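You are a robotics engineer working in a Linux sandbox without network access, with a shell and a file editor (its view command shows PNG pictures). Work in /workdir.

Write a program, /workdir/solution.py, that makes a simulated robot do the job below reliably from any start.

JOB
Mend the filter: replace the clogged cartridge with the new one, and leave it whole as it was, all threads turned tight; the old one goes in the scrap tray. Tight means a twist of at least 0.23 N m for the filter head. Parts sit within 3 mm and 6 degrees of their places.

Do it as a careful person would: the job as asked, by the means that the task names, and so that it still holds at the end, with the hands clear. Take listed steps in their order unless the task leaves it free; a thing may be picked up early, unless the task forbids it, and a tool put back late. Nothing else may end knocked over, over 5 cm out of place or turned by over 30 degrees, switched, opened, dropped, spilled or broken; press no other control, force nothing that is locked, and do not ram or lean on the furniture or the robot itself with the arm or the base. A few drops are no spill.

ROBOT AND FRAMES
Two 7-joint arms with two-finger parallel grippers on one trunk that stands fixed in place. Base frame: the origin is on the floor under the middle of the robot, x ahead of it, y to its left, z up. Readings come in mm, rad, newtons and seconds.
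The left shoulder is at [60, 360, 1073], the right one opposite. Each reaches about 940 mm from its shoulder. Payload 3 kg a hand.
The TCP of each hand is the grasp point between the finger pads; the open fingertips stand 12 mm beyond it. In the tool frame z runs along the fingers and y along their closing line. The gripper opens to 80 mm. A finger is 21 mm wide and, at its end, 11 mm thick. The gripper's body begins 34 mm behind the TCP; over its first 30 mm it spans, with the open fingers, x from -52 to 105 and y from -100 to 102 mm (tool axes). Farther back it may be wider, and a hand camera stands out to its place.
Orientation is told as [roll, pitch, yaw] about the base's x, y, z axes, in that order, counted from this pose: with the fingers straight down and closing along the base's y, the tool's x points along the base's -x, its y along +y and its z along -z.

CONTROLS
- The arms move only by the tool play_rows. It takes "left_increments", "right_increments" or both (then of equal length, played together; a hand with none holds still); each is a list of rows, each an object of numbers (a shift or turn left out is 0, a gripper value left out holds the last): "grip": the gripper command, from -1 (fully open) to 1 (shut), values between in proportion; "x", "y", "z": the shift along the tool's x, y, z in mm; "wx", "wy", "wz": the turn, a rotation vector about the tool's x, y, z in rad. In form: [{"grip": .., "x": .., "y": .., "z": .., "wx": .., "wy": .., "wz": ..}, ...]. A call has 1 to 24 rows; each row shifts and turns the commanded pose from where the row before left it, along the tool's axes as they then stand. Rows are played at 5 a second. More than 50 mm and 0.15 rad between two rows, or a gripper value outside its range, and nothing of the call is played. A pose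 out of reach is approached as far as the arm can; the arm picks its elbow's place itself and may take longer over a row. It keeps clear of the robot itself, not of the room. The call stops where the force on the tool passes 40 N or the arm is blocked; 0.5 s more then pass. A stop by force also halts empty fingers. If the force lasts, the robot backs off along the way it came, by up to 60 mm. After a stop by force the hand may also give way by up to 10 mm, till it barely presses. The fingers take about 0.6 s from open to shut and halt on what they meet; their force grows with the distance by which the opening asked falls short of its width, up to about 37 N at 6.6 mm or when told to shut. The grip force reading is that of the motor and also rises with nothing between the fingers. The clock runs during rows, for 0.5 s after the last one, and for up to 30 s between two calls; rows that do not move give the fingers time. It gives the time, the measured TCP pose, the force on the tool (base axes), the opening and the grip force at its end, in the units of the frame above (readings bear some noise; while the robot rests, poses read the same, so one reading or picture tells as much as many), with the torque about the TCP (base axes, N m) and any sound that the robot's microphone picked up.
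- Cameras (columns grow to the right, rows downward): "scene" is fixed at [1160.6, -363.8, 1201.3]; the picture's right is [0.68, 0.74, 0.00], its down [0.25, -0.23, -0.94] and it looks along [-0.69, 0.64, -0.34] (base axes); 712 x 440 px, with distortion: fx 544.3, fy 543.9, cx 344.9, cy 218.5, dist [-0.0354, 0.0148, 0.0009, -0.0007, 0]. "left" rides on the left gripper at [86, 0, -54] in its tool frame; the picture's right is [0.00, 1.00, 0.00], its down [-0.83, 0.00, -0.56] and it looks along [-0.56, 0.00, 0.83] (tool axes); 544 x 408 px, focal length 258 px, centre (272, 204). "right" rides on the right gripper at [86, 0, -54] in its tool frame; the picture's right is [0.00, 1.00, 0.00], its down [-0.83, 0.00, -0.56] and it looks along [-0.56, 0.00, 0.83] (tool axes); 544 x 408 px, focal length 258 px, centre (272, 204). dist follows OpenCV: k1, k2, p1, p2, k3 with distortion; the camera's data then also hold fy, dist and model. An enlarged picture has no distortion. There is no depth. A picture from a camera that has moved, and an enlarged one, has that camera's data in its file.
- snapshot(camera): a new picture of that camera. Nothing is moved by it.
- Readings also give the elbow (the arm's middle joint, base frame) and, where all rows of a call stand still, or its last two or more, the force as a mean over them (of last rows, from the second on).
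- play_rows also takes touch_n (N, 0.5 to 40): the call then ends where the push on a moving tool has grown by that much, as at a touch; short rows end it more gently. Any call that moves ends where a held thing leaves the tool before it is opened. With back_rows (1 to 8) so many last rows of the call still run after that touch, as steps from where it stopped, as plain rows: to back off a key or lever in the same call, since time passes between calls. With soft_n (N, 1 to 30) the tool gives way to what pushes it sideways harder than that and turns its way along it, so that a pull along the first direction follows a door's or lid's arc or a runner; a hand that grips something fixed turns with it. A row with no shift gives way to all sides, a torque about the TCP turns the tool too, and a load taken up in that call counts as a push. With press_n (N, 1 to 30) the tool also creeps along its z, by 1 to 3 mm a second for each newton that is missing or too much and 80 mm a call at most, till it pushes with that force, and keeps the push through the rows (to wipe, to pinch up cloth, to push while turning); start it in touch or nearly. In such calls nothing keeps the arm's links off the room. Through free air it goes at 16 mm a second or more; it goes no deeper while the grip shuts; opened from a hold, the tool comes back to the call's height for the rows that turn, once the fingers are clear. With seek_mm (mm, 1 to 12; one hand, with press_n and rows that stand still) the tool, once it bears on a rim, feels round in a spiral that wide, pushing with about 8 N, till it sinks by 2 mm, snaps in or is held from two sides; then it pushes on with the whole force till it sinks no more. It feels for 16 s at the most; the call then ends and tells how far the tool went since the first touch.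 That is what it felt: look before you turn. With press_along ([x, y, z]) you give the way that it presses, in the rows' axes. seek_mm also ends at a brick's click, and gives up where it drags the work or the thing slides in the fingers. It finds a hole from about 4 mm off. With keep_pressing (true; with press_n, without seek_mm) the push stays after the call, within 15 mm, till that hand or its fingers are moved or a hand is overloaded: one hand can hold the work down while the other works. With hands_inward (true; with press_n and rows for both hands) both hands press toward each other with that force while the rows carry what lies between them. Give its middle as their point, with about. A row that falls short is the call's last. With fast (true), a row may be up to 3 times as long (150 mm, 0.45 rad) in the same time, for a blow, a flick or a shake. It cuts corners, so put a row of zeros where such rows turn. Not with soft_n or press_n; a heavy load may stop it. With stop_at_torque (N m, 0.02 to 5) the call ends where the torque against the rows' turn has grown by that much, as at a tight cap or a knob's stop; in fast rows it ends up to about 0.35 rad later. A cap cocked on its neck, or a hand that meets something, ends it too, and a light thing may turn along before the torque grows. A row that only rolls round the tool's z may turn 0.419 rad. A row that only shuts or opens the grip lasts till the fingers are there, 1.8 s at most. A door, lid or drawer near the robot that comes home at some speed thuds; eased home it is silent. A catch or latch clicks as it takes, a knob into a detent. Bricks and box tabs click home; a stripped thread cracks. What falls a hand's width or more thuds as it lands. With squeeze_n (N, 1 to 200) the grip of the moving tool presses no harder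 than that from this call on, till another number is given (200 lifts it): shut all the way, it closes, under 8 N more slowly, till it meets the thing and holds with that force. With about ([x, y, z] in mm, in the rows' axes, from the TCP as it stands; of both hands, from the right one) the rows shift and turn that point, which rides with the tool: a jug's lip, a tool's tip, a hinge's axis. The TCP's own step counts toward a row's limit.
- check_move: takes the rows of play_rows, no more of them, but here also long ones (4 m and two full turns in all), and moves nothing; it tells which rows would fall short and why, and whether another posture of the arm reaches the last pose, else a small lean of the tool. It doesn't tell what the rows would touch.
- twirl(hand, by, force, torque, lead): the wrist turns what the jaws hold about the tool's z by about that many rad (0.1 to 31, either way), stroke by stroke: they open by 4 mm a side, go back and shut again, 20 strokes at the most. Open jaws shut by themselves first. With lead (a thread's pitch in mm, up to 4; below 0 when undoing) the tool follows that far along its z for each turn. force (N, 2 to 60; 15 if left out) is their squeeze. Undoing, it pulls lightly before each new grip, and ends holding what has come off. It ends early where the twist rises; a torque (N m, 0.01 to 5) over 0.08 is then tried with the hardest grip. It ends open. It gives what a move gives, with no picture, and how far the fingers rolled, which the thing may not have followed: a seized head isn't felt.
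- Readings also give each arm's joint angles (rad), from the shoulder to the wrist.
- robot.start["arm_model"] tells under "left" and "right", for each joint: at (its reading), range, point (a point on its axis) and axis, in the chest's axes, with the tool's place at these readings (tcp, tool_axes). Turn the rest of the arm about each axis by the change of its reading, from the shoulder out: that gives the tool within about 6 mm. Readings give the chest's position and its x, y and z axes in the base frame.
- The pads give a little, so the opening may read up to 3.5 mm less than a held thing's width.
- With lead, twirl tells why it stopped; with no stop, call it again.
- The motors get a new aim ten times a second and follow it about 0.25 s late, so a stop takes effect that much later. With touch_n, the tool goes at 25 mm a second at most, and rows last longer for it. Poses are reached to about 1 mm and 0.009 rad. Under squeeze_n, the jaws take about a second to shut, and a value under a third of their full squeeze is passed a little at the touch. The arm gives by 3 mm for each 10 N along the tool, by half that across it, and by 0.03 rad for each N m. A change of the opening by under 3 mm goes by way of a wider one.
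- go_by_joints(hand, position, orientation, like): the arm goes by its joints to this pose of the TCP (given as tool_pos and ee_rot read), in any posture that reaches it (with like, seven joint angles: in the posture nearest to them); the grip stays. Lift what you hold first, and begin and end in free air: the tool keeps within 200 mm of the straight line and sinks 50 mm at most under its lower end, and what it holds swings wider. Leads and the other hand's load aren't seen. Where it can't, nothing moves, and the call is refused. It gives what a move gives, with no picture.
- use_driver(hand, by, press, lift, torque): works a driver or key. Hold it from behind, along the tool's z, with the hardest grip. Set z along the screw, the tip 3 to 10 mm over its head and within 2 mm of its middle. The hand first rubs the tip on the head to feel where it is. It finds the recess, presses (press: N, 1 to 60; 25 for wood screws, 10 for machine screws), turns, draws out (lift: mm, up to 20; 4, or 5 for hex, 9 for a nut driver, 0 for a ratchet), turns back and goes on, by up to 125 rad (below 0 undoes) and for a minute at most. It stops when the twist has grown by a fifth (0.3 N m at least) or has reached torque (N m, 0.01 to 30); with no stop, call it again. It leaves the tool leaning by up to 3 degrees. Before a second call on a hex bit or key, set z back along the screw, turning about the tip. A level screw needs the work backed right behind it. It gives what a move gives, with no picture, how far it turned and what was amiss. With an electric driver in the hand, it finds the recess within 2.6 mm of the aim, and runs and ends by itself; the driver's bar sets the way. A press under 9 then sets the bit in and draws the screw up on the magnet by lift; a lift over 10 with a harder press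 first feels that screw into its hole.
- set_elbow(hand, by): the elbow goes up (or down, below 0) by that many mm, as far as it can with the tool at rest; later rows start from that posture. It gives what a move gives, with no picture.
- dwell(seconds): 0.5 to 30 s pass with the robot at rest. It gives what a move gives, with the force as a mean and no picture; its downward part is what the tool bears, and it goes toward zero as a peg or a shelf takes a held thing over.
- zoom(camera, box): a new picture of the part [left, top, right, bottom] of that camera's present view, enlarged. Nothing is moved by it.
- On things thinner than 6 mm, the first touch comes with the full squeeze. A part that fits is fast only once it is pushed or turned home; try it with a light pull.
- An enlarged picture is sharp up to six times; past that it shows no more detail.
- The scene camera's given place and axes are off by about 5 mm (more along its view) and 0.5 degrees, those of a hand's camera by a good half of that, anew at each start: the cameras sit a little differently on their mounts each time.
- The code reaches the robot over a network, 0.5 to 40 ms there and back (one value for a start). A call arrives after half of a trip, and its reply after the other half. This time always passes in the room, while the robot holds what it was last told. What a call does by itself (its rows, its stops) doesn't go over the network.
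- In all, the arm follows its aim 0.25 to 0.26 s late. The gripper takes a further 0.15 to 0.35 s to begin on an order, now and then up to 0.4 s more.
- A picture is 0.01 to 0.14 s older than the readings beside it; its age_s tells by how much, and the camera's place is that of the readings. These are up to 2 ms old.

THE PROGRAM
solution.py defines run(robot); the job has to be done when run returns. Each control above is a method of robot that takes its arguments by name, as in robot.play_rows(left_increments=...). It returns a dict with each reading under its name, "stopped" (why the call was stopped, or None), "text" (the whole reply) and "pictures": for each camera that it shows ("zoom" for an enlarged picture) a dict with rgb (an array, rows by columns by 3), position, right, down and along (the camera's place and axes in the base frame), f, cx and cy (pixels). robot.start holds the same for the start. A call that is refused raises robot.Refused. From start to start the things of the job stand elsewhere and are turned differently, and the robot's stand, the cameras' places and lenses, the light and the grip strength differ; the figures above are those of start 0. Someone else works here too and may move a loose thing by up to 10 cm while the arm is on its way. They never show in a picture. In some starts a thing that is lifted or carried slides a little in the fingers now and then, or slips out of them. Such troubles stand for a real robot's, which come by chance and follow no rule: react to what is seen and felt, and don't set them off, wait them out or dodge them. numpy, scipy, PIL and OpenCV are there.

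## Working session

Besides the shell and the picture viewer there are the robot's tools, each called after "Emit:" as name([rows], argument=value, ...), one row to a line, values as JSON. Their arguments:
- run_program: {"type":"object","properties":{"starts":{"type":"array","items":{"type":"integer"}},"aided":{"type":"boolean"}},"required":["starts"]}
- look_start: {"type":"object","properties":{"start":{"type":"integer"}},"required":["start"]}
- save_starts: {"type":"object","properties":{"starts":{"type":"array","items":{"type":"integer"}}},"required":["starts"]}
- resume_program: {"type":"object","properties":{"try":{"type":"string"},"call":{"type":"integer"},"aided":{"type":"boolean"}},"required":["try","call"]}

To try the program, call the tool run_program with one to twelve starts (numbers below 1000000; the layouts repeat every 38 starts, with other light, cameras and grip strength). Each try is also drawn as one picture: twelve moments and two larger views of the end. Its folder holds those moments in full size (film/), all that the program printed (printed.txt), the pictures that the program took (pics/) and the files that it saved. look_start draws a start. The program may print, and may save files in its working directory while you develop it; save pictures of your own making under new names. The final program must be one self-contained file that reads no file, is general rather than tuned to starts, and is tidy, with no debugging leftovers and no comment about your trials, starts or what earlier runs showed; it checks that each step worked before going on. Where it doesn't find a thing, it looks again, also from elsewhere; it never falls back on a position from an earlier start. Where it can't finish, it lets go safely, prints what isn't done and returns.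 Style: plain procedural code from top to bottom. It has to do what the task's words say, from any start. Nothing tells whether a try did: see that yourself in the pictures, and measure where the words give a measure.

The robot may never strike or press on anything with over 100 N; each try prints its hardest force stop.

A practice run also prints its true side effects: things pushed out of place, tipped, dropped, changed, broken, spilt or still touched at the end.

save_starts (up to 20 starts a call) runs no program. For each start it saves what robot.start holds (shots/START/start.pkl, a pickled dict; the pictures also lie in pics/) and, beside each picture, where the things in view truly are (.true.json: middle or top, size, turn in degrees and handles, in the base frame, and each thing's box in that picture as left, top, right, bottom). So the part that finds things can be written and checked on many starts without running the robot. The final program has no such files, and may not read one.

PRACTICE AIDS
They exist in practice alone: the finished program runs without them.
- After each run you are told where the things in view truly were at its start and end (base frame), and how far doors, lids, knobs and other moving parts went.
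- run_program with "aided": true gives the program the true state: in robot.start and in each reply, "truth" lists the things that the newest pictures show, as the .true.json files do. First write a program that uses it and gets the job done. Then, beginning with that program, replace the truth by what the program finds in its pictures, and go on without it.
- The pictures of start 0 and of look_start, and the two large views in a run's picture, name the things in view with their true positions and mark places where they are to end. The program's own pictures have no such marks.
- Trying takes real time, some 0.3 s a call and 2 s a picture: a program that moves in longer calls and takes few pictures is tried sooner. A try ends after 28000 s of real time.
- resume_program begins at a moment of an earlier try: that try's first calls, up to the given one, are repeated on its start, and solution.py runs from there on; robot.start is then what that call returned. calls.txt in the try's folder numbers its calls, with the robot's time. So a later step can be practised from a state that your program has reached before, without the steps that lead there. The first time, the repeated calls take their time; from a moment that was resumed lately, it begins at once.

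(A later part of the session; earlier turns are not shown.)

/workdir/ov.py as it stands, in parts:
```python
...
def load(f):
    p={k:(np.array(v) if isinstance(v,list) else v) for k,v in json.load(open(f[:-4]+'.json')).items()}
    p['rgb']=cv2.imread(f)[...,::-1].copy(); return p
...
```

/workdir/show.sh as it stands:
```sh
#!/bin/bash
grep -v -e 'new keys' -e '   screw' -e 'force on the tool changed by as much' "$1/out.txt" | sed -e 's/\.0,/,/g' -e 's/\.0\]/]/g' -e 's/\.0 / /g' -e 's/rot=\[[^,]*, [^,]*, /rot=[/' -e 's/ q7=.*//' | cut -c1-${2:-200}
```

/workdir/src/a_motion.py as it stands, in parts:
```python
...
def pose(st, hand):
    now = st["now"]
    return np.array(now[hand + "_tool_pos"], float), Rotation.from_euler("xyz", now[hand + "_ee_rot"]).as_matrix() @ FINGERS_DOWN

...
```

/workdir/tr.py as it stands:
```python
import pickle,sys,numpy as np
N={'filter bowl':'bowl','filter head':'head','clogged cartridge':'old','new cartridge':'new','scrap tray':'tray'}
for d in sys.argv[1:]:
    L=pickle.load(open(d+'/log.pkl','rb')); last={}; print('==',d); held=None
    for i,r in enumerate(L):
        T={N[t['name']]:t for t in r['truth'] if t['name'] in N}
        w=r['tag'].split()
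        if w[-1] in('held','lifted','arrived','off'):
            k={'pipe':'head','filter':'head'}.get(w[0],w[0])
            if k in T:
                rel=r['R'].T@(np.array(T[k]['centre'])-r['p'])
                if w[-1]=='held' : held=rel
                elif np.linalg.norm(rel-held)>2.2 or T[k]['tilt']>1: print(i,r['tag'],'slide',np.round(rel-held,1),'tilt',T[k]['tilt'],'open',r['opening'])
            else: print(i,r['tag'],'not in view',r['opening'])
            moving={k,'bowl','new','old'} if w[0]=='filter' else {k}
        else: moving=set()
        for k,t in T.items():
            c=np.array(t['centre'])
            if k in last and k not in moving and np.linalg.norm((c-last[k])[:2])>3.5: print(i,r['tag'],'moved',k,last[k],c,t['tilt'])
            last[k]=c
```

```bash
cd /workdir; python3 tr.py runs/013*; for s in 10 17; do echo == $s; ./show.sh runs/013_start$s 220 | tail -7; done; for s in 10 12 13 14 15 16 18 20; do echo == $s; ./show.sh runs/013_start$s 330| grep -e '^seek' -e '^head on' | sed -e 's/| new[^|]*|/|/' -e 's/| old.*tcp/tcp/' | cut -c1-300; grep tighten runs/013_start$s/out.txt | awk '{printf "%s:%s ",$2,$3}'; echo; done
```

```text
== runs/013_start10
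17 old arrived slide [-0.  -0.2  6.4] tilt 0 open 40.8
35 filter arrived slide [  16.1 -118.3   76.4] tilt 90 open 0.2
== runs/013_start12
== runs/013_start13
== runs/013_start14
10 head off slide [-0.6  0.3  3.5] tilt 0 open 24.3
11 head lifted slide [0.1 0.5 2.5] tilt 0 open 24.3
12 head arrived slide [0.2 2.3 4.5] tilt 4 open 23.9
== runs/013_start15
== runs/013_start16
36 pipe view moved head [641. 243. 886.] [644. 245. 879.] 0
== runs/013_start17
5 filter lifted slide [ 4.1  0.5 21. ] tilt 0 open 0.1
== runs/013_start18
== runs/013_start19
== runs/013_start20
30 head on moved head [581. 118. 887.] [585. 116. 887.] 1
31 pipe view moved head [585. 116. 887.] [583. 119. 879.] 0
== 10
top t=549.9 l p=[684.7, 9.9, 903.4] rot=[-1.574] F=[0.6, 0.5, 1.4] M=[0.01, 0.03, -0.03] w=40
pipe t=551 l p=[684.3, 9.9, 904.1] rot=[-1.574] F=[0.16, 0.17, 1.43] M=[0.02, 0.08, 0] w=24
pipe held bowl [686, 10, 819] y90 t1 | new [686, 10, 835] y76 t1 | head [685, 10, 879] y90 t1 | old [760, -215, 834] y68 t0 tcp [684.3   9.9 904.1]
filter lifted bowl [686, 11, 932] y90 t1 | new [687, 11, 948] y76 t1 | head [685, 10, 992] y90 t1 | old [760, -215, 834] y68 t0 tcp [ 684.8    9.9 1016.5]
   !! 558 stopped in row 19 (left hand): the held thing left the tool; the commanded pose is now the measured one ['heard: thud']
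filter arrived bowl [753, -49, 809] y-138 t90 | new [763, -62, 808] y-138 t90 | head [793, -94, 809] y-138 t90 | old [760, -215, 834] y68 t0 tcp [724.7   2.7 911.1]
FAILED Trouble('lost filter')
== 17
pipe view bowl [636, 136, 819] y-112 t0 | new [767, 183, 830] y35 t0 | head [636, 136, 879] y-112 t0 tcp [635.7 135.9 966. ]
top t=38.4 l p=[635.6, 136, 903.4] rot=[1.187] F=[0.3, 0, 0.9] M=[0, -0.01, 0.01] w=39.6
pipe t=39.5 l p=[635.7, 135.9, 903.7] rot=[1.187] F=[0.07, 0.04, 0.68] M=[0.01, 0.07, 0] w=24
pipe held bowl [636, 136, 819] y-112 t0 | new [767, 183, 830] y35 t0 | head [636, 136, 879] y-112 t0 tcp [635.7 135.9 903.7]
   far off left [636. 136. 921.] [636. 134. 925.] [0.607, 0.394, -0.248, 1.946, 0.122, 0.812, 1.48]
filter lifted bowl [635, 131, 819] y-112 t0 | new [767, 183, 830] y35 t0 | head [635, 131, 879] y-112 t0 tcp [636.4 134.5 924.7]
FAILED Trouble('lost filter')
== 10
head on bowl [684, 10, 819] y90 t0 | head [683, 10, 887] y91 t0 tcp [683.2  11.1 911.6]
seek t=381 l p=[684.7, 11.3, 911.1] rot=[-1.515] F=[-0.39, -0.36, 4.52] M=[-0.03, -0.06, -0.1] w=24.1
head on bowl [685, 10, 819] y90 t0 | head [685, 11, 887] y93 t0 tcp [684.7  11.3 911.1]
1037.8:0.04 1040.6:0.02 1043.2:0.0 1046.2:0.08 1049.3:0.07 1052.2:0.04 1054.5:0.08 1057.6:0.1 1060.6:0.17 1063.4:0.18 1066.1:0.25 1068.8:0.33 1071.4:0.34 1074.2:0.31 1077.3:0.39 1080.0:0.36 1082.3:0.7 
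== 12
head on bowl [585, 112, 819] y-90 t0 | head [585, 112, 887] y90 t0 tcp [585.  111.3 911.1]
seek t=359.4 r p=[584, 108.7, 911.3] rot=[1.552] F=[-0.85, 0.37, 4.72] M=[-0.02, -0.14, 0.03] w=24.1
head on bowl [584, 109, 819] y-90 t0 | head [584, 109, 887] y89 t0 tcp [584.  108.7 911.3]
1037.7:0.04 1040.5:-0.01 1043.5:0.06 1046.6:0.07 1049.2:0.08 1052.2:0.03 1054.8:0.01 1057.9:0.13 1060.4:0.19 1063.2:0.22 1066.0:0.25 1068.6:0.31 1071.7:0.32 1074.2:0.38 1077.2:0.4 1080.1:0.41 1082.6:0.62 
== 13
head on bowl [684, -70, 819] y-90 t0 | head [686, -69, 891] y90 t0 tcp [685.8 -69.8 915.1]
seek t=374.9 r p=[686.9, -69.3, 911.1] rot=[1.583] F=[-0.92, -0.59, 4.58] M=[0.14, 0.22, -0.02] w=24
head on bowl [686, -69, 819] y-90 t1 | head [687, -69, 887] y91 t1 tcp [686.9 -69.3 911.1]
1037.6:0.08 1040.8:0.01 1043.4:-0.03 1046.5:0.07 1049.2:0.05 1052.1:0.01 1054.9:0.12 1057.5:0.14 1060.3:0.14 1062.9:0.23 1066.1:0.28 1068.5:0.3 1071.5:0.34 1074.3:0.4 1077.0:0.39 1080.0:0.41 1082.6:0.55 1084.9:0.71 
== 14
head on bowl [632, 60, 819] y-90 t0 | head [632, 59, 887] y-90 t0 tcp [632.4  59.  910.9]
seek t=377.6 l p=[631.5, 56.6, 911] rot=[-1.623] F=[0.02, 0.4, 4.73] M=[-0.07, 0.02, 0.03] w=24
head on bowl [632, 58, 819] y-90 t0 | head [632, 57, 887] y-93 t0 tcp [631.5  56.6 911. ]
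1037.8:0.06 1040.5:0.06 1043.4:0.07 1046.3:0.04 1049.4:0.08 1052.0:0.01 1054.9:0.12 1057.5:0.11 1060.2:0.15 1063.4:0.22 1065.9:0.26 1069.0:0.29 1071.6:0.36 1074.4:0.38 1077.3:0.43 1080.1:0.41 1082.7:0.52 1085.1:0.7 
== 15
head on bowl [631, 19, 819] y-90 t1 | head [631, 20, 887] y-90 t1 tcp [630.5  19.9 911.8]
seek t=379.1 l p=[632.7, 19.3, 911.3] rot=[-1.515] F=[0.14, -1.3, 4.66] M=[0.08, -0.01, -0.02] w=23.9
head on bowl [633, 19, 819] y-90 t0 | head [633, 19, 887] y-87 t0 tcp [632.7  19.3 911.3]
1037.6:0.05 1040.7:0.07 1043.6:0.07 1046.6:0.05 1049.1:0.08 1051.8:0.0 1054.9:0.05 1057.9:0.04 1060.7:0.04 1063.7:0.08 1066.3:0.09 1069.1:0.12 1071.7:0.14 1074.6:0.19 1077.6:0.23 1080.3:0.3 1083.0:0.37 1085.9:0.41 1088.7:0.39 1091.4:0.4 1093.8:0.71 
== 16
head on bowl [585, 79, 819] y-90 t0 | head [589, 79, 892] y-92 t1 tcp [589.2  78.1 916. ]
seek t=365.9 l p=[586.7, 79.8, 911.3] rot=[-1.59] F=[-0.36, 0.92, 4.42] M=[-0.03, -0.03, -0.01] w=24
head on bowl [586, 81, 819] y-90 t1 | head [587, 81, 887] y-91 t1 tcp [586.7  79.8 911.3]
1037.7:0.04 1040.5:0.02 1043.3:0.04 1046.3:0.02 1049.2:0.02 1052.0:0.03 1054.7:0.07 1057.8:0.06 1060.4:0.16 1063.2:0.22 1066.1:0.28 1068.7:0.29 1071.5:0.31 1074.2:0.37 1077.2:0.42 1080.1:0.41 1082.5:0.51 1084.9:0.88 
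== 18
head on bowl [633, 128, 819] y-90 t0 | head [633, 128, 887] y90 t0 tcp [633.  128.3 911.1]
seek t=379.9 r p=[632.4, 127.1, 910.8] rot=[1.527] F=[-0.37, 0.7, 4.7] M=[-0.06, 0.27, -0.03] w=23.9
head on bowl [632, 127, 819] y-90 t0 | head [632, 126, 887] y87 t0 tcp [632.4 127.1 910.8]
1037.7:0.05 1040.6:-0.01 1043.5:0.04 1046.7:0.05 1049.3:0.03 1052.1:0.05 1055.1:0.08 1057.7:0.15 1060.5:0.16 1063.4:0.17 1065.9:0.24 1069.1:0.27 1071.6:0.25 1074.4:0.37 1077.3:0.42 1080.2:0.43 1082.4:0.68 
== 20
head on bowl [582, 118, 820] y-90 t1 | head [581, 118, 887] y-90 t1 tcp [581.2 117.7 911.7]
seek t=380.6 r p=[585.2, 116.5, 911.3] rot=[1.639] F=[-0.17, 0.29, 4.51] M=[0.21, 0.19, 0] w=24
head on bowl [585, 117, 819] y-90 t0 | head [585, 116, 887] y-86 t1 tcp [585.2 116.5 911.3]
1037.8:0.07 1040.7:0.01 1043.5:0.05 1046.3:0.07 1049.3:0.04 1052.1:0.0 1054.9:0.01 1057.6:0.04 1060.6:0.06 1063.5:0.06 1066.0:0.12 1068.9:0.12 1071.6:0.22 1074.6:0.29 1077.3:0.26 1080.3:0.32 1082.8:0.29 1085.6:0.39 1088.6:0.4 1091.5:0.39 1093.6:0.63 
```

```bash
cd /workdir && cat > sheet.py <<'E'
import pickle,sys,glob,cv2,numpy as np
# sheet.py out tag kind nth cols width runs...
out,tag,kind,nth,cols,w=sys.argv[1:7]; cols=int(cols); w=int(w); ims=[]
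for d in sys.argv[7:]:
    L=[r for r in pickle.load(open(d+'/log.pkl','rb')) if r['tag']==tag and kind in r]
    for n in nth.split(','):
        if int(n)<len(L):
            im=L[int(n)][kind]['rgb']; ims.append(cv2.resize(im,(w,w*3//4),interpolation=cv2.INTER_AREA)); sh=im.shape
while len(ims)%cols: ims.append(ims[0]*0)
cv2.imwrite(out,np.vstack([np.hstack(ims[i:i+cols]) for i in range(0,len(ims),cols)])[:,:,::-1]); print(sh)
E
python3 sheet.py v/a.png 'pipe view' zoom 0,2 6 260 runs/013_start1[0-8] runs/012_start[4-7]; du -sh runs; df -h . | tail -1
```

```text
(408, 544, 3)
1018M	runs
/dev/vda        252G  2.5G   79G   4% /
```

View /workdir/v/a.png

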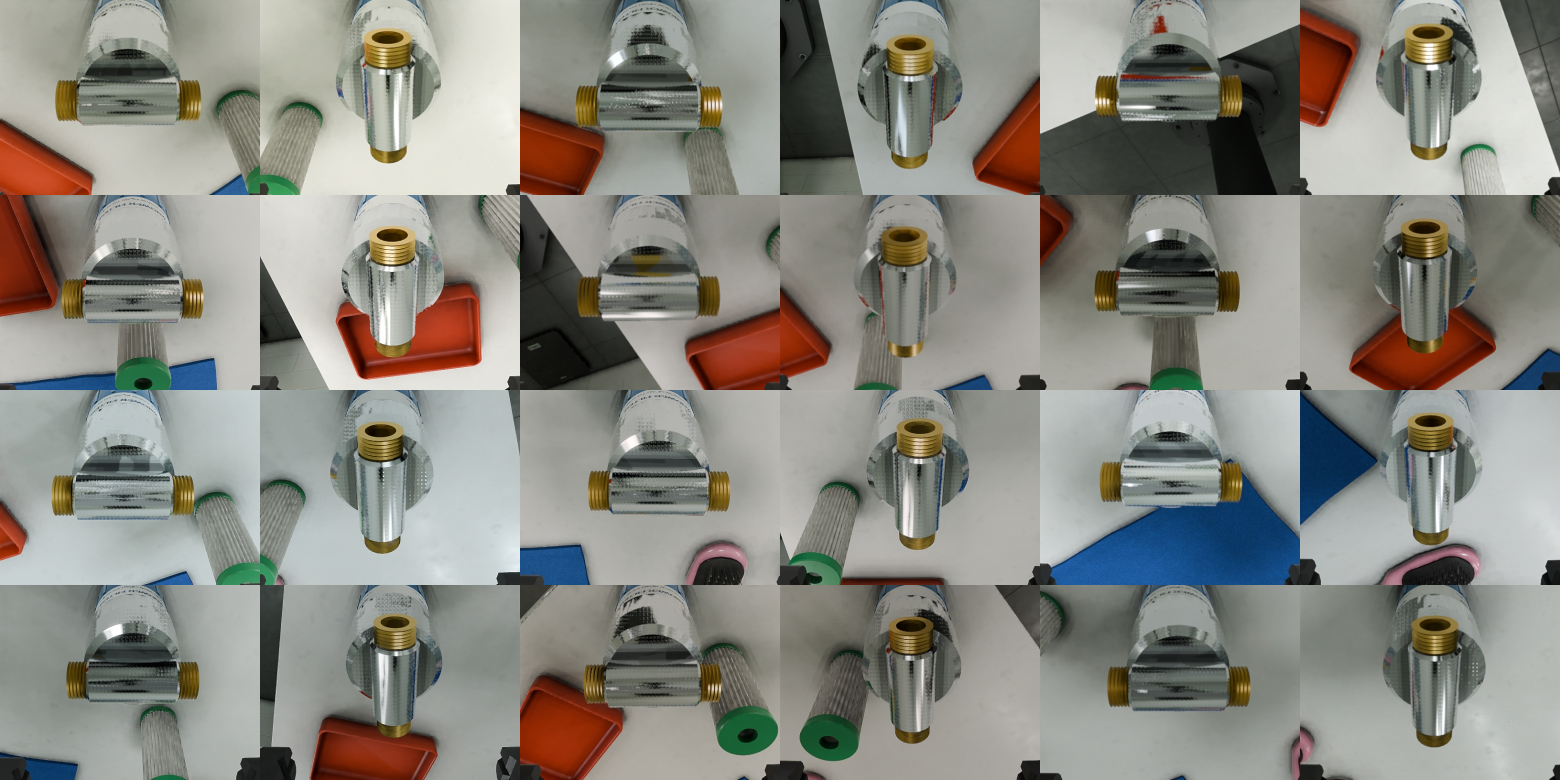

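```bash
cd /workdir && R="runs/013_start10 runs/013_start14 runs/012_start9"; python3 sheet.py v/a1.png 'old view' zoom 0,1 6 260 $R; python3 sheet.py v/a2.png 'new view' zoom 0,1 6 260 $R;  python3 sheet.py v/a3.png 'old arrived' full 0 3 260 $R; python3 sheet.py v/a4.png 'new arrived' full 0 3 260 $R; python3 sheet.py v/a5.png 'bowl view' zoom 0 3 260 $R; python3 sheet.py v/a6.png 'head arrived' full 1 3 260 $R; python3 - <<'E'
import cv2,numpy as np
r=lambda n:cv2.imread(f'/workdir/v/a{n}.png')
cv2.imwrite('/workdir/v/a.png',np.vstack([r(1),r(2),np.hstack([r(3),r(4)]),np.hstack([r(5),r(6)])]))
E
```

```text
(408, 544, 3)
(408, 544, 3)
(408, 544, 3)
(408, 544, 3)
(408, 544, 3)
(408, 544, 3)
```

View /workdir/v/a.png

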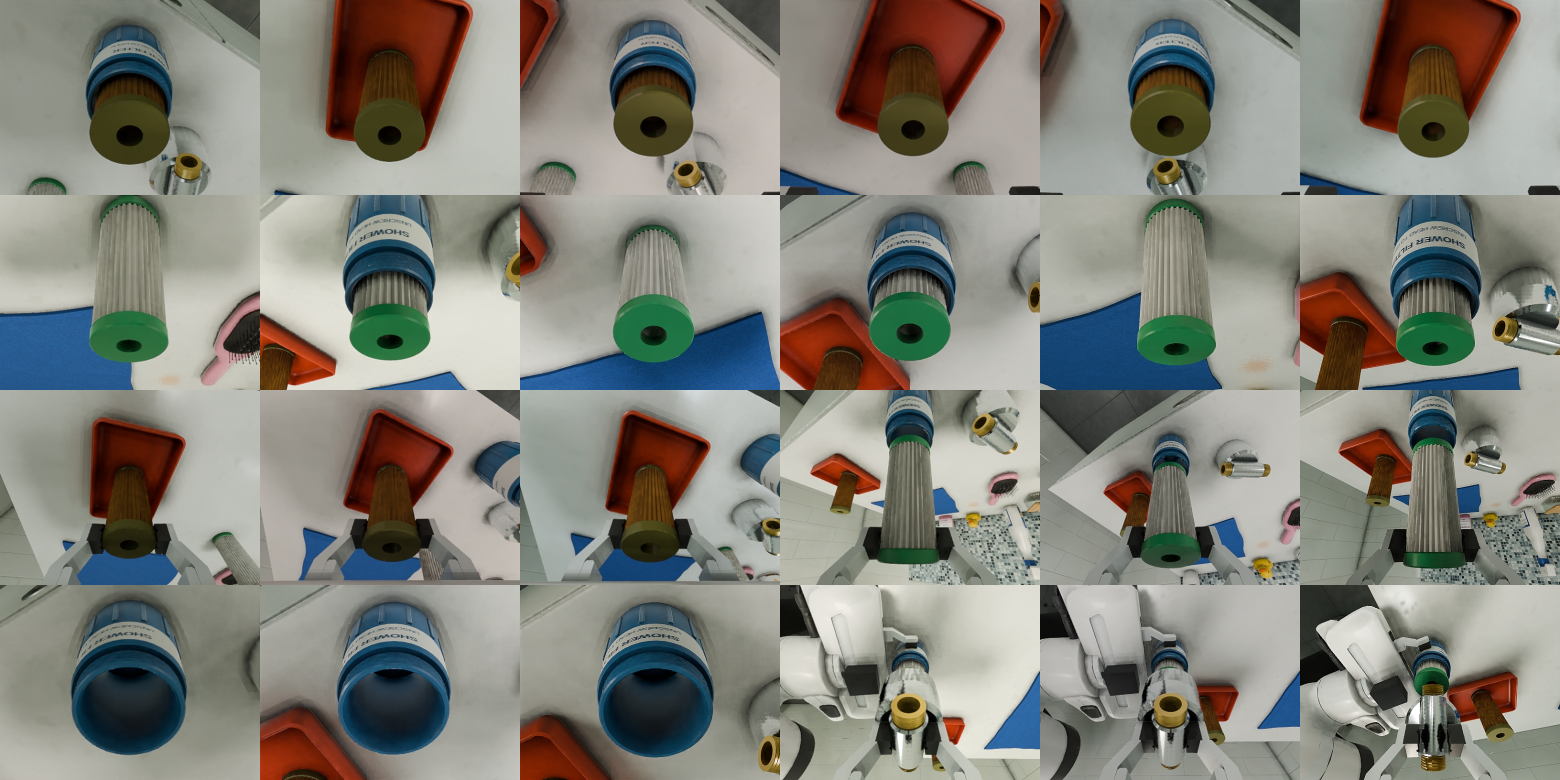

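```bash
cd /workdir && cat > ds.py <<'E'
import pickle,glob,json,numpy as np,cv2
N={'filter bowl':'bowl','filter head':'head','clogged cartridge':'old','new cartridge':'new','scrap tray':'tray'}
def logs(pat='runs/01[123]_*'):
    for d in sorted(glob.glob(pat)):
        L=pickle.load(open(d+'/log.pkl','rb'))
        for r in L: r['T']={N[t['name']]:t for t in r['truth'] if t['name'] in N}
        yield d,L
def start(i):
    s=pickle.load(open(f'shots/{i}/start.pkl','rb')); T={}
    for f in glob.glob(f'shots/{i}/pics/*.true.json'):
        j=json.load(open(f)); j=j if isinstance(j,list) else j.get('things',j)
        for t in j: T[N.get(t['name'],t['name'])]=t
    return s,T
def proj(pic,P):
    d=np.atleast_2d(P)-pic['position']
    return np.stack([pic['cx']+pic['f']*(d@pic['right'])/(d@pic['along']),pic['cy']+pic['f']*(d@pic['down'])/(d@pic['along'])],1)
E
python3 - <<'E'
from ds import *
s,T=start(0); print({k:(v if k!='rgb' else v.shape) for k,v in s['pictures']['scene'].items()}); print(s['pictures']['left'].keys()); print(T['tray'],T.keys())
def hsv(rgb):
    x=rgb.reshape(-1,3).astype(np.float32); lum=x.min(1); w=np.median(x[(lum>=np.percentile(lum,60))&(x.max(1)<252)],0)
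    return cv2.cvtColor((rgb/w).astype(np.float32),cv2.COLOR_RGB2HSV),w
acc={}
def add(k,H,pic,P):
    u=np.round(proj(pic,P)).astype(int); u=u[(u[:,0]>=0)&(u[:,0]<544)&(u[:,1]>=0)&(u[:,1]<408)]
    acc.setdefault(k,[]).append(H[u[:,1],u[:,0]])
a=np.linspace(0,6.28,12,endpoint=False); ring=np.stack([np.cos(a),np.sin(a),0*a],1); ws=[]
for d,L in logs():
    for r in L:
        pic=r['full']; H,w=hsv(pic['rgb']); ws.append(w); T=r['T']
        def c(k): return np.array(T[k]['centre'])
        tc=lambda k:(lambda v:v/np.linalg.norm(v))((pic['position']-c(k))*[1,1,0])
        if r['tag']=='pipe view' and 'head' in T and T['head']['tilt']==0:
            y=np.radians(T['head']['yaw']); e=np.array([np.cos(y),np.sin(y),0])
            if abs(e@r['R'][:,1])>0.7: add('brass',H,pic,np.vstack([c('head')+[0,0,22]+sg*30*e+ring[::3]*[0,0,0]+[0,0,dz] for sg in(1,-1) for dz in (-6,0,6)]))
        if r['tag']=='new view' and 'new' in T and T['new']['tilt']==0: add('green',H,pic,np.vstack([c('new')+[0,0,50]+ring*14,c('new')+[0,0,46]+21*tc('new')]))
        if r['tag']=='old view' and 'old' in T:
            add('olive',H,pic,c('old')+[0,0,50]+ring*14); add('brown',H,pic,[c('old')+[0,0,z]+21*tc('old') for z in (30,33,36)])
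        if r['tag']=='bowl view': add('blue',H,pic,[c('bowl')+[0,0,z]+27*tc('bowl') for z in (-30,-20,25,30,35)])
        if r['tag']=='edge view' and 'tray' in T: add('red',H,pic,c('tray')+ring*35)
        if r['tag']=='bowl view':
            for t in r['truth']:
                if t['name']=='face cloth': add('cloth',H,pic,np.array(t['centre'])+ring*40)
for k,v in acc.items():
    v=np.vstack(v); v[:,0]=(v[:,0]+40)%360-40; print(k,len(v)); print(np.percentile(v,[2,10,50,90,98],axis=0).T.round(2))
print(np.percentile(ws,[0,50,100],axis=0))
E
```

```text
{'position': array([1160.6, -363.8, 1201.3]), 'right': array([0.678 , 0.7351, 0.    ]), 'down': array([ 0.2491, -0.2297, -0.9408]), 'along': array([-0.6916,  0.6379, -0.3388]), 'f': 544.3, 'cx': 344.9, 'cy': 218.5, 'fy': 543.9, 'dist': array([-0.0354,  0.0148,  0.0009, -0.0007,  0.    ]), 'model': 'radial', 'age_s': 0.063, 'rgb': (440, 712, 3)}
dict_keys(['position', 'right', 'down', 'along', 'f', 'cx', 'cy', 'age_s', 'rgb'])
{'name': 'scrap tray', 'centre': [710.0, -15.0, 792.0], 'size': [140.0, 100.0, 25.0], 'yaw': 0.0, 'tilt': 0, 'foot_top_z': [780.0, 805.0], 'box': [19, 200, 110, 265]} dict_keys(['bowl', 'new', 'head', 'tray'])
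red 204
[[ 9.87 10.85 12.83 15.22 15.86]
 [ 0.77  0.83  0.91  0.98  1.  ]
 [ 0.47  0.53  0.69  0.9   1.03]]
brass 816
[[3.6070e+01 3.9820e+01 4.2550e+01 7.2330e+01 1.5709e+02]
 [3.0000e-02 7.0000e-02 7.6000e-01 1.0000e+00 1.0000e+00]
 [3.0000e-01 3.7000e-01 5.8000e-01 9.5000e-01 1.1800e+00]]
olive 336
[[51.77 53.03 54.93 56.93 58.19]
 [ 0.52  0.54  0.6   0.66  0.71]
 [ 0.26  0.29  0.35  0.43  0.47]]
brown 84
[[21.67 26.2  30.39 33.37 41.96]
 [ 0.68  0.75  0.85  1.    1.  ]
 [ 0.07  0.14  0.3   0.48  0.63]]
blue 70
[[1.9260e+02 2.0254e+02 2.0460e+02 2.0724e+02 2.0854e+02]
 [5.0000e-02 4.1000e-01 7.1000e-01 1.0000e+00 1.0000e+00]
 [1.9000e-01 2.4000e-01 4.1000e-01 5.7000e-01 8.2000e-01]]
green 364
[[1.1784e+02 1.4022e+02 1.4728e+02 1.4983e+02 1.5090e+02]
 [1.2000e-01 6.4000e-01 7.9000e-01 8.6000e-01 8.9000e-01]
 [4.0000e-01 4.3000e-01 5.2000e-01 6.0000e-01 6.6000e-01]]
cloth 24
[[211.16 211.37 212.01 212.66 212.88]
 [  0.61   0.82   0.85   0.87   0.88]
 [  0.57   0.62   0.64   0.66   0.66]]
[[117. 116. 109.]
 [169. 170. 165.]
 [223. 222. 213.]]
```

```bash
cd /workdir && cat > src/head.py <<'E'
import cv2
import numpy as np
from scipy.ndimage import map_coordinates
from scipy.optimize import least_squares
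from scipy.spatial.transform import Rotation

UP = np.array([0.0, 0.0, 1.0])


def wrap(angle, period=2 * np.pi):
    return (angle + period / 2) % period - period / 2


def turn(vector):
    return Rotation.from_rotvec(vector).as_matrix()


def at(place, z):
    return np.array([place[0], place[1], z], float)


def level(angle):
    return np.array([np.cos(angle), np.sin(angle), 0.0])


def azimuth(vector):
    return np.arctan2(vector[1], vector[0])


def apart(a, b):
    return np.linalg.norm((a - b)[..., :2], axis=-1)
E
cat > src/vis.py <<'E'


# ---------------------------------------------------------------- seeing

def rings(*steps):
    return np.array([level(a) * radius + z * UP for z, radius in steps for a in np.arange(40) * np.pi / 20])


# Each thing is a convex shape about its own z. "bare" is the length about its middle that lacks
# the colour; "spots" (z, radius) are where the colour shows as a patch.
CARTRIDGE = rings((-50, 21), (50, 21))
TRAY = np.vstack([rings((-12, 6), (12.5, 8)) + [x, y, 0] for x in (-62, 62) for y in (-42, 42)])
LOOKS = {
    "pipe": dict(hue=(36, 51), shape=rings((-34, 10.5), (34, 10.5)), bare=25, spots=[(-29, 9), (29, 9)]),
    "new": dict(hue=(125, 165), shape=CARTRIDGE, bare=44, spots=[(-47, 18), (47, 18)]),
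    "old": dict(hue=(21, 66), shape=CARTRIDGE, bare=0, spots=[(-30, 24), (0, 24), (30, 24)]),
    "new cap": dict(hue=(125, 165), shape=rings((43, 21), (50, 21)), bare=0, spots=[(47, 20)]),
    "old cap": dict(hue=(47, 66), shape=rings((43, 21), (50, 21)), bare=0, spots=[(47, 20)]),
    "bowl": dict(hue=(190, 210), shape=rings((21, 28), (25, 28), (39, 26)), bare=0, spots=[(30, 28), (-25, 26)]),
    "tray": dict(hue=(-5, 20), shape=TRAY, bare=0, spots=[(0, 55)]),
}


def prepare(picture, name):
    """A picture with its colours balanced against the pale counter."""
    rgb = cv2.GaussianBlur(picture["rgb"].astype(np.float32), (0, 0), 0.6)
    focal, centre = picture["f"], np.array([picture["cx"], picture["cy"]])
    if "dist" in picture:
        lens = np.array([[focal, 0, centre[0]], [0, focal, centre[1]], [0, 0, 1]])
        rgb = cv2.undistort(rgb, lens, np.array(picture["dist"], float))
    darkest = rgb.min(2)
    pale = (darkest >= np.percentile(darkest, 60)) & (rgb.max(2) < 252)
    white = np.median(rgb[pale], 0) if pale.any() else np.float32(255)
    return dict(name=name, hsv=cv2.cvtColor(rgb / white, cv2.COLOR_RGB2HSV), focal=focal, centre=centre - 0.5,
                place=np.array(picture["position"], float),
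                axes=np.column_stack([picture[k] for k in ("right", "down", "along")]))


def project(view, points, mount):
    """Pixels of the points, and pixels to the mm there. mount corrects the camera's place and axes."""
    local = ((points - view["place"]) @ view["axes"] - mount[:3]) @ turn(mount[3:])
    scale = view["focal"] / np.maximum(local[..., 2], 1)
    return view["centre"] + local[..., :2] * scale[..., None], scale


def in_frame(view, pixels):
    return ((pixels > 1) & (pixels < np.array(view["hsv"].shape[1::-1]) - 2)).all(-1)


def colour_mask(view, kind):
    hue, saturation, value = cv2.split(view["hsv"])
    low, high = LOOKS[kind]["hue"]
    mask = ((hue - low) % 360 < high - low) & (saturation > 0.33) & (value > 0.08)
    return mask.astype(np.float32)


def patchiness(view, sums, points, radius, mount):
    """How much more of the colour lies at each point than around it."""
    pixels, scale = project(view, points, mount)
    limit = np.array(sums.shape[::-1]) - 1

    def box(half):
        half = np.maximum(half * scale, 1)[:, None]
        (x0, y0), (x1, y1) = (np.clip(np.rint(pixels + 0.5 + s * half), 0, limit).astype(int).T for s in (-1, 1))
        return sums[y1, x1] - sums[y0, x1] - sums[y1, x0] + sums[y0, x0], (x1 - x0) * (y1 - y0) + 1.0

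    (core, core_area), (near, near_area), (far, far_area) = (box(k * radius) for k in (0.7, 1.1, 1.7))
    return np.maximum(core / core_area - (far - near) / (far_area - near_area + 1), 0) * in_frame(view, pixels)


def guesses(st, views, kind, rests, corner, far_corner):
    """The likeliest few poses on a grid; rests lists the (height, attitude) that the thing may have."""
    spots = LOOKS[kind]["spots"]
    step = spots[0][1] / 2.5
    grid = np.mgrid[corner[0]:far_corner[0]:step, corner[1]:far_corner[1]:step, 0:1].reshape(3, -1).T
    sums = [cv2.integral(colour_mask(view, kind)) for view in views]
    found = []
    for height, R in rests:
        score = sum(np.sqrt(patchiness(view, s, grid + height * UP + z * R[:, 2], radius, st["mount"][view["name"]]))
                    for view, s in zip(views, sums) for z, radius in spots)
        for _ in range(3):
            best = score.argmax()
            found.append((score[best], grid[best] + height * UP, R))
            score[apart(grid, grid[best]) < 8 * step] = 0
    found.sort(key=lambda guess: -guess[0])
    return [(p, R) for score, p, R in found[:8] if score > 0.3]


def trace(view, mask, kind, p, R, mount, reach):
    """Points of the shape's outline, each with the nearest edge of the colour across the outline."""
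    shape = LOOKS[kind]["shape"]
    pixels, _ = project(view, p + shape @ R.T, mount)
    first = cv2.convexHull(pixels.astype(np.float32), returnPoints=False)[:, 0]
    second = np.roll(first, -1)
    sides = pixels[second] - pixels[first]
    ends = np.cumsum(np.r_[0, np.linalg.norm(sides, axis=1)])
    index, share = np.divmod(np.interp((np.arange(160) + 0.5) * ends[-1] / 160, ends, np.arange(len(ends))), 1)
    index = index.astype(int)
    points = shape[first[index]] * (1 - share[:, None]) + shape[second[index]] * share[:, None]
    outward = sides[index][:, ::-1] * [1, -1] / np.diff(ends)[index, None]
    coloured = abs(points[:, 2]) >= LOOKS[kind]["bare"]
    points, outward = points[coloured], outward[coloured]
    pixels, scale = project(view, p + points @ R.T, mount)
    offsets = np.linspace(-1, 1, 33) * np.maximum(reach * scale, 2.0)[:, None]
    probes = pixels[:, None] + offsets[..., None] * outward[:, None]
    inside = map_coordinates(mask, [probes[..., 1], probes[..., 0]], order=1, mode="nearest") - 0.5
    falls = (inside[:, :-1] > 0) & (inside[:, 1:] <= 0)
    rows, nearest = np.arange(len(points)), np.where(falls, abs(offsets[:, :-1]), np.inf).argmin(1)
    seen = falls[rows, nearest] & in_frame(view, pixels)
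    before, after = inside[rows, nearest], inside[rows, nearest + 1]
    part = (before / np.maximum(before - after, 1e-6))[:, None]
    edges = probes[rows, nearest] * (1 - part) + probes[rows, nearest + 1] * part
    return points[seen], outward[seen], edges[seen], seen.mean() if len(seen) else 0.0


def fit(st, views, kind, p, R, slack, calibrate=False):
    """Lay the shape's outline on the pictures. slack says how far the pose may be off (mm and rad).

    Returns the pose and the share of the outline that was found. With calibrate, the views are all
    from one camera, whose mount is corrected along with the pose.
    """
    masks = [cv2.GaussianBlur(colour_mask(view, kind), (0, 0), 0.8) for view in views]
    slack = np.r_[slack, [3, 3, 3, 0.006, 0.006, 0.006] if calibrate else []]
    x = np.zeros(len(slack))

    def unpack(x):
        change = x * slack
        mounts = [change[6:] if calibrate else st["mount"][view["name"]] for view in views]
        return p + change[:3], turn(change[3:6]) @ R, mounts

    def misfit(x, traces, reach):
        q, Q, mounts = unpack(x)
        terms = [x]
        for view, mount, (points, outward, edges, _) in zip(views, mounts, traces):
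            pixels, scale = project(view, q + points @ Q.T, mount)
            error = ((pixels - edges) * outward).sum(1) / np.maximum(scale, 1)
            terms.append(np.arctan(error * 3 / reach) * reach / 3)
        return np.concatenate(terms)

    for reach in (12, 8, 5, 3, 2, 1.2):
        q, Q, mounts = unpack(x)
        traces = [trace(view, mask, kind, q, Q, mount, reach) for view, mask, mount in zip(views, masks, mounts)]
        x = least_squares(misfit, x, args=(traces, reach), max_nfev=6).x
    q, Q, mounts = unpack(x)
    if calibrate:
        st["mount"][views[0]["name"]] = mounts[0]
    return q, Q, np.mean([t[3] for t in traces])
E
cat > t_cal.py <<'E'
exec(open('src/head.py').read()); exec(open('src/vis.py').read())
from ds import *
import time
def lying(yaw): return turn(yaw*UP)@turn([0,np.pi/2,0])
M={}
for d,L in logs():
    st=dict(mount={k:np.zeros(6) for k in('left','right','scene')})
    V=[r for r in L if r['tag']=='pipe view'][:3]; views=[prepare(r['full'],r['hand']) for r in V]; t=V[0]['T']['head']; c=np.array(t['centre'])+[0,0,22]
    t0=time.time(); g=guesses(st,views[:1],'pipe',[(z,lying(y)) for z in (905,838) for y in np.arange(12)*np.pi/12],c-140,c+140); t1=time.time()
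    res=[fit(st,views[:1],'pipe',p,R,[10,10,5,.02,.02,.3]) for p,R in g]; t2=time.time()
    p,R,q=max(res,key=lambda r:r[2])
    p2,R2,q2=fit(st,views,'pipe',at(p,901),lying(azimuth(R[:,2])),[10,10,.2,.002,.002,.3],True)
    print(d[5:],V[0]['hand'][0],(p-c).round(1),np.round([r[2] for r in res],1),(p2-c).round(1),np.degrees(wrap(azimuth(R2[:,2])-np.radians(t['yaw']),np.pi)).round(1),round(q2,2),(st['mount'][V[0]['hand']]*[1,1,1,57,57,57]).round(1),round(t1-t0,1),round(t2-t1,1))
    M[d]=(V[0]['hand'],st['mount'])
pickle.dump(M,open('v/mounts.pkl','wb'))
E
python3 t_cal.py
```

```text
011_start3 l [ 0.2  1.6 -8.4] [0.7 0.7 0.2 0.4 0.3 0.3 0.7 0.2] [-1.2 -1.1 -0. ] -0.5 0.84 [-2.4  3.6 -7.5 -0.1 -0.1 -0. ] 0.1 0.4
012_start4 l [-1.3  1.2 -1.3] [0.7 0.7 0.7 0.4 0.3 0.3 0.4 0.3] [ 0.   1.5 -0. ] 0.1 0.78 [ 0.9  3.4 -1.3 -0.1  0.1  0. ] 0.2 0.4
012_start5 l [ 3.8  2.1 -9.1] [0.8 0.8 0.8 0.4 0.4 0.3 0.3 0.4] [ 0.7 -0.8 -0. ] -0.1 0.84 [ -1.7   2.2 -10.6  -0.2  -0.1   0. ] 0.2 0.4
012_start6 l [ 2.5 -1.  -2.3] [0.8 0.8 0.8 0.3 0.3 0.4 0.2 0.4] [-0.2  1.1 -0. ] 0.1 0.77 [-0.  -0.  -5.7 -0.  -0.1 -0. ] 0.1 0.4
012_start7 l [2.9 2.9 0.9] [0.8 0.7 0.7 0.4 0.4 0.4 0.4 0.4] [ 1.4  1.  -0. ] 0.3 0.74 [-2.2 -0.  -0.8  0.  -0.1  0. ] 0.3 0.7
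012_start8 l [ 2.2 -1.4 -3.4] [0.8 0.8 0.8 0.1 0.4 0.4 0.4 0.3] [-0.3  0.3 -0. ] 0.4 0.83 [ 0.1 -0.1 -5.3 -0.  -0.  -0. ] 0.3 0.6
012_start9 l [3.9 0.1 4. ] [0.9 0.9 0.7 0.3 0.3 0.3 0.4 0.3] [1.1 0.5 0. ] 0.3 0.78 [-2.1 -2.5  2.   0.1 -0.1 -0. ] 0.3 0.7
013_start10 l [-1.1 -0.7  2.8] [0.9 0.7 0.8 0.4 0.3 0.4 0.3 0.3] [-0.1 -0.   0. ] 0.3 0.83 [ 1.2 -0.7  1.4  0.1 -0.  -0. ] 0.3 0.7
013_start12 l [ 1.9 -1.2  5.9] [0.8 0.8 0.6 0.4 0.3 0.4 0.3 0.3] [ 0.2 -0.3  0. ] -0.9 0.82 [ 0.6 -3.8  3.5  0.1  0.   0. ] 0.3 0.7
013_start13 r [ 3.7 -1.6  4.4] [0.8 0.8 0.7 0.4 0.3 0.3 0.2 0.3] [-0.1 -1.2  0. ] -0.1 0.77 [ 0.3  0.3  1.6  0.  -0.1 -0. ] 0.3 0.7
013_start14 l [2.  0.4 0.8] [0.7 0.7 0.7 0.4 0.2 0.6 0.3 0.3] [ 0.7 -0.3 -0. ] -0.1 0.82 [-0.5 -1.3 -2.3  0.  -0.  -0. ] 0.3 0.7
013_start15 l [-2.  -1.4  1.8] [0.5 0.6 0.8 0.5 0.5 0.8 0.6 0.8] [-0.3 -1.5  0. ] -0.2 0.82 [ 1.6 -1.4 -0.8 -0.   0.  -0. ] 0.3 0.7
013_start16 l [-1.2 -2.6  0.4] [0.8 0.8 0.2 0.3 0.3 0.8 0.4 0.4] [-1.  -0.1 -0. ] -0.5 0.82 [ 1.7  1.1  0.5 -0.   0.1  0. ] 0.3 0.7
013_start17 l [ 1.2 -4.7  2.4] [0.7 0.8 0.4 0.4 0.3 0.1 0.4 0.4] [ 0.7 -0.7  0. ] 0.1 0.82 [ 3.4 -2.  -0.5  0.1  0.1 -0. ] 0.2 0.5
013_start18 l [ 1.4  4.2 -0.7] [0.8 0.7 0.8 0.2 0.2 0.3 0.3 0.3] [ 0.1  0.7 -0. ] -0.7 0.86 [-3.2 -0.7 -1.9  0.  -0.1  0. ] 0.2 0.6
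013_start19 l [-1.5  0.7 -3.8] [0.7 0.8 0.7 0.2 0.4 0.4 0.3 0.3] [-0.7  0.6 -0. ] 0.3 0.82 [-0.4  3.3 -3.6 -0.1  0.   0. ] 0.3 0.6
013_start20 l [ 4.2  1.  -2.6] [0.7 0.7 0.7 0.2 0.3 0.4 0.4 0.4] [ 0.3 -1.4 -0. ] -0.1 0.77 [-1.2 -1.3 -5.5  0.   0.   0.1] 0.2 0.6
```

```bash
cd /workdir && cat > t_dim.py <<'E'
exec(open('src/head.py').read()); exec(open('src/vis.py').read())
from ds import *
import sys
def lying(yaw): return turn(yaw*UP)@turn([0,np.pi/2,0])
def items(r):
    T=r['T']; out=[]; c=lambda k:np.array(T[k]['centre'])
    if 'view' not in r['tag']: return out
    if 'head' in T and T['head']['tilt']==0 and r['tag']=='pipe view': out.append(('pipe',c('head')+[0,0,22],lying(np.radians(T['head']['yaw']))))
    for k in('new','old'):
        if k in T and T[k]['tilt']==0 and r['tag']==k+' view': out.append((k+' cap' if c(k)[2]>834.5 else k,c(k),np.eye(3)))
    if r['tag']=='bowl view': out.append(('bowl',c('bowl'),np.eye(3)))
    if 'tray' in T and r['tag'] in('edge view','bowl view','old view'): out.append(('tray',c('tray')+[0,0,.5],turn(np.radians(T['tray']['yaw'])*UP)))
    return out
def true_mount(L,hand):
    obs=[(prepare(r['full'],hand),k,p,R) for r in L if r['hand']==hand for k,p,R in items(r)]
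    masks=[cv2.GaussianBlur(colour_mask(v,k),(0,0),.8) for v,k,_,_ in obs]; m=np.zeros(6); sl=np.array([3,3,3,.006,.006,.006])
    for reach in (10,6,3,2,1.5):
        tr=[trace(v,mk,k,p,R,m,reach) for (v,k,p,R),mk in zip(obs,masks)]
        def errs(x):
            out=[]
            for (v,k,p,R),(P,o,e,_) in zip(obs,tr):
                u,s=project(v,p+P@R.T,x*sl); out.append(((u-e)*o).sum(1)/s)
            return out
        m=least_squares(lambda x:np.r_[x,np.arctan(np.concatenate(errs(x))*3/reach)*reach/3],m/sl).x*sl
    return m,obs,tr,errs(m/sl)
if __name__=='__main__':
    S={}; MM={}; ims={}
    for d,L in logs():
        for hand in('left','right'):
            if sum(len(items(r)) for r in L if r['hand']==hand)<3: continue
            m,obs,tr,E=true_mount(L,hand); MM[d,hand]=m
            if hand=='left': print(d[5:],(m*[1,1,1,57,57,57]).round(1))
            rr=[r for r in L if r['hand']==hand for _ in items(r)]
            for r,(v,k,p,R),(P,o,e,q),er in zip(rr,obs,tr,E):
                S.setdefault(k,[]).append((q,np.median(er) if len(er) else 0,np.std(er) if len(er) else 0))
                if len(ims.setdefault(k,[]))<3 and np.random.rand()<.3:
                    u,s=project(v,p+LOOKS[k]['shape']@R.T,m); c=u.mean(0); h=np.ptp(u,axis=0).max()*.6; z=130/h
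                    im=cv2.warpAffine(r['full']['rgb'][:,:,::-1].copy(),np.array([[z,0,130-z*c[0]],[0,z,130-z*c[1]]]),(260,260),flags=cv2.INTER_CUBIC)
                    cv2.polylines(im,[np.int32(cv2.convexHull(np.float32((u-c)*z+130))*16)],True,(255,0,255),1,cv2.LINE_AA,4)
                    for x in (e-c)*z+130: cv2.circle(im,tuple(np.int32(x+.5)),1,(255,255,0),-1)
                    ims[k].append(im)
    for k,v in S.items(): print(k,len(v),np.percentile(v,[10,50,90],axis=0).T.round(2).tolist())
    pickle.dump(MM,open('v/mounts.pkl','wb'))
    A=[im for v in ims.values() for im in v]; A+=[A[0]*0]*(-len(A)%6)
    cv2.imwrite('v/a.png',np.vstack([np.hstack(A[i:i+6]) for i in range(0,len(A),6)]))
E
python3 t_dim.py
```

```text
011_start3 [-1.5  3.3 -9.2  0.1  0.  -0.2]
012_start4 [-0.7  1.8 -1.5 -0.4  0.1  0.1]
012_start5 [ -2.1   0.1 -10.   -0.6   0.2   0.4]
012_start6 [-0.5 -1.7 -3.4 -0.6 -0.   0.5]
012_start7 [-3.6 -0.9  0.3  0.1  0.1  0.2]
012_start8 [ 0.3  0.2 -5.2  0.1 -0.2  0.3]
012_start9 [-2.6 -2.7  2.3  0.2 -0.1  0.3]
013_start10 [ 1.4  0.4  1.3  0.6 -0.2 -0.2]
013_start12 [ 0.8 -3.9  3.3  0.1  0.1 -0.2]
013_start13 [-0.6  1.2  1.4  0.3 -0.3  0.1]
013_start14 [-1.3 -1.4 -1.9  0.1  0.   0.4]
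013_start15 [ 1.1 -1.3 -1.  -0.   0.1  0. ]
013_start16 [2.  1.9 0.4 0.3 0.  0.1]
013_start17 [ 4.8 -0.9 -0.3  0.4 -0.3  0.1]
013_start18 [-3.7 -0.7 -2.   0.1  0.1  0.3]
013_start19 [-0.7  3.5 -2.4 -0.1  0.3  0.2]
013_start20 [-2.  -2.8 -4.7 -0.3  0.3  0. ]
tray 59 [[0.46, 0.82, 1.0], [-0.54, -0.07, 0.23], [0.38, 0.67, 1.03]]
pipe 147 [[0.67, 0.84, 0.88], [-0.23, 0.08, 0.39], [0.34, 0.57, 0.8]]
bowl 14 [[0.96, 1.0, 1.0], [0.23, 0.32, 0.52], [0.26, 0.34, 0.62]]
new 14 [[0.7, 0.79, 0.87], [-0.23, 0.03, 0.37], [0.32, 0.5, 0.76]]
new cap 14 [[1.0, 1.0, 1.0], [-0.0, 0.11, 0.2], [0.23, 0.28, 0.46]]
old cap 14 [[0.88, 1.0, 1.0], [0.17, 0.27, 0.48], [0.24, 0.42, 0.66]]
old 14 [[0.94, 1.0, 1.0], [0.04, 0.3, 0.42], [0.35, 0.43, 0.59]]
```

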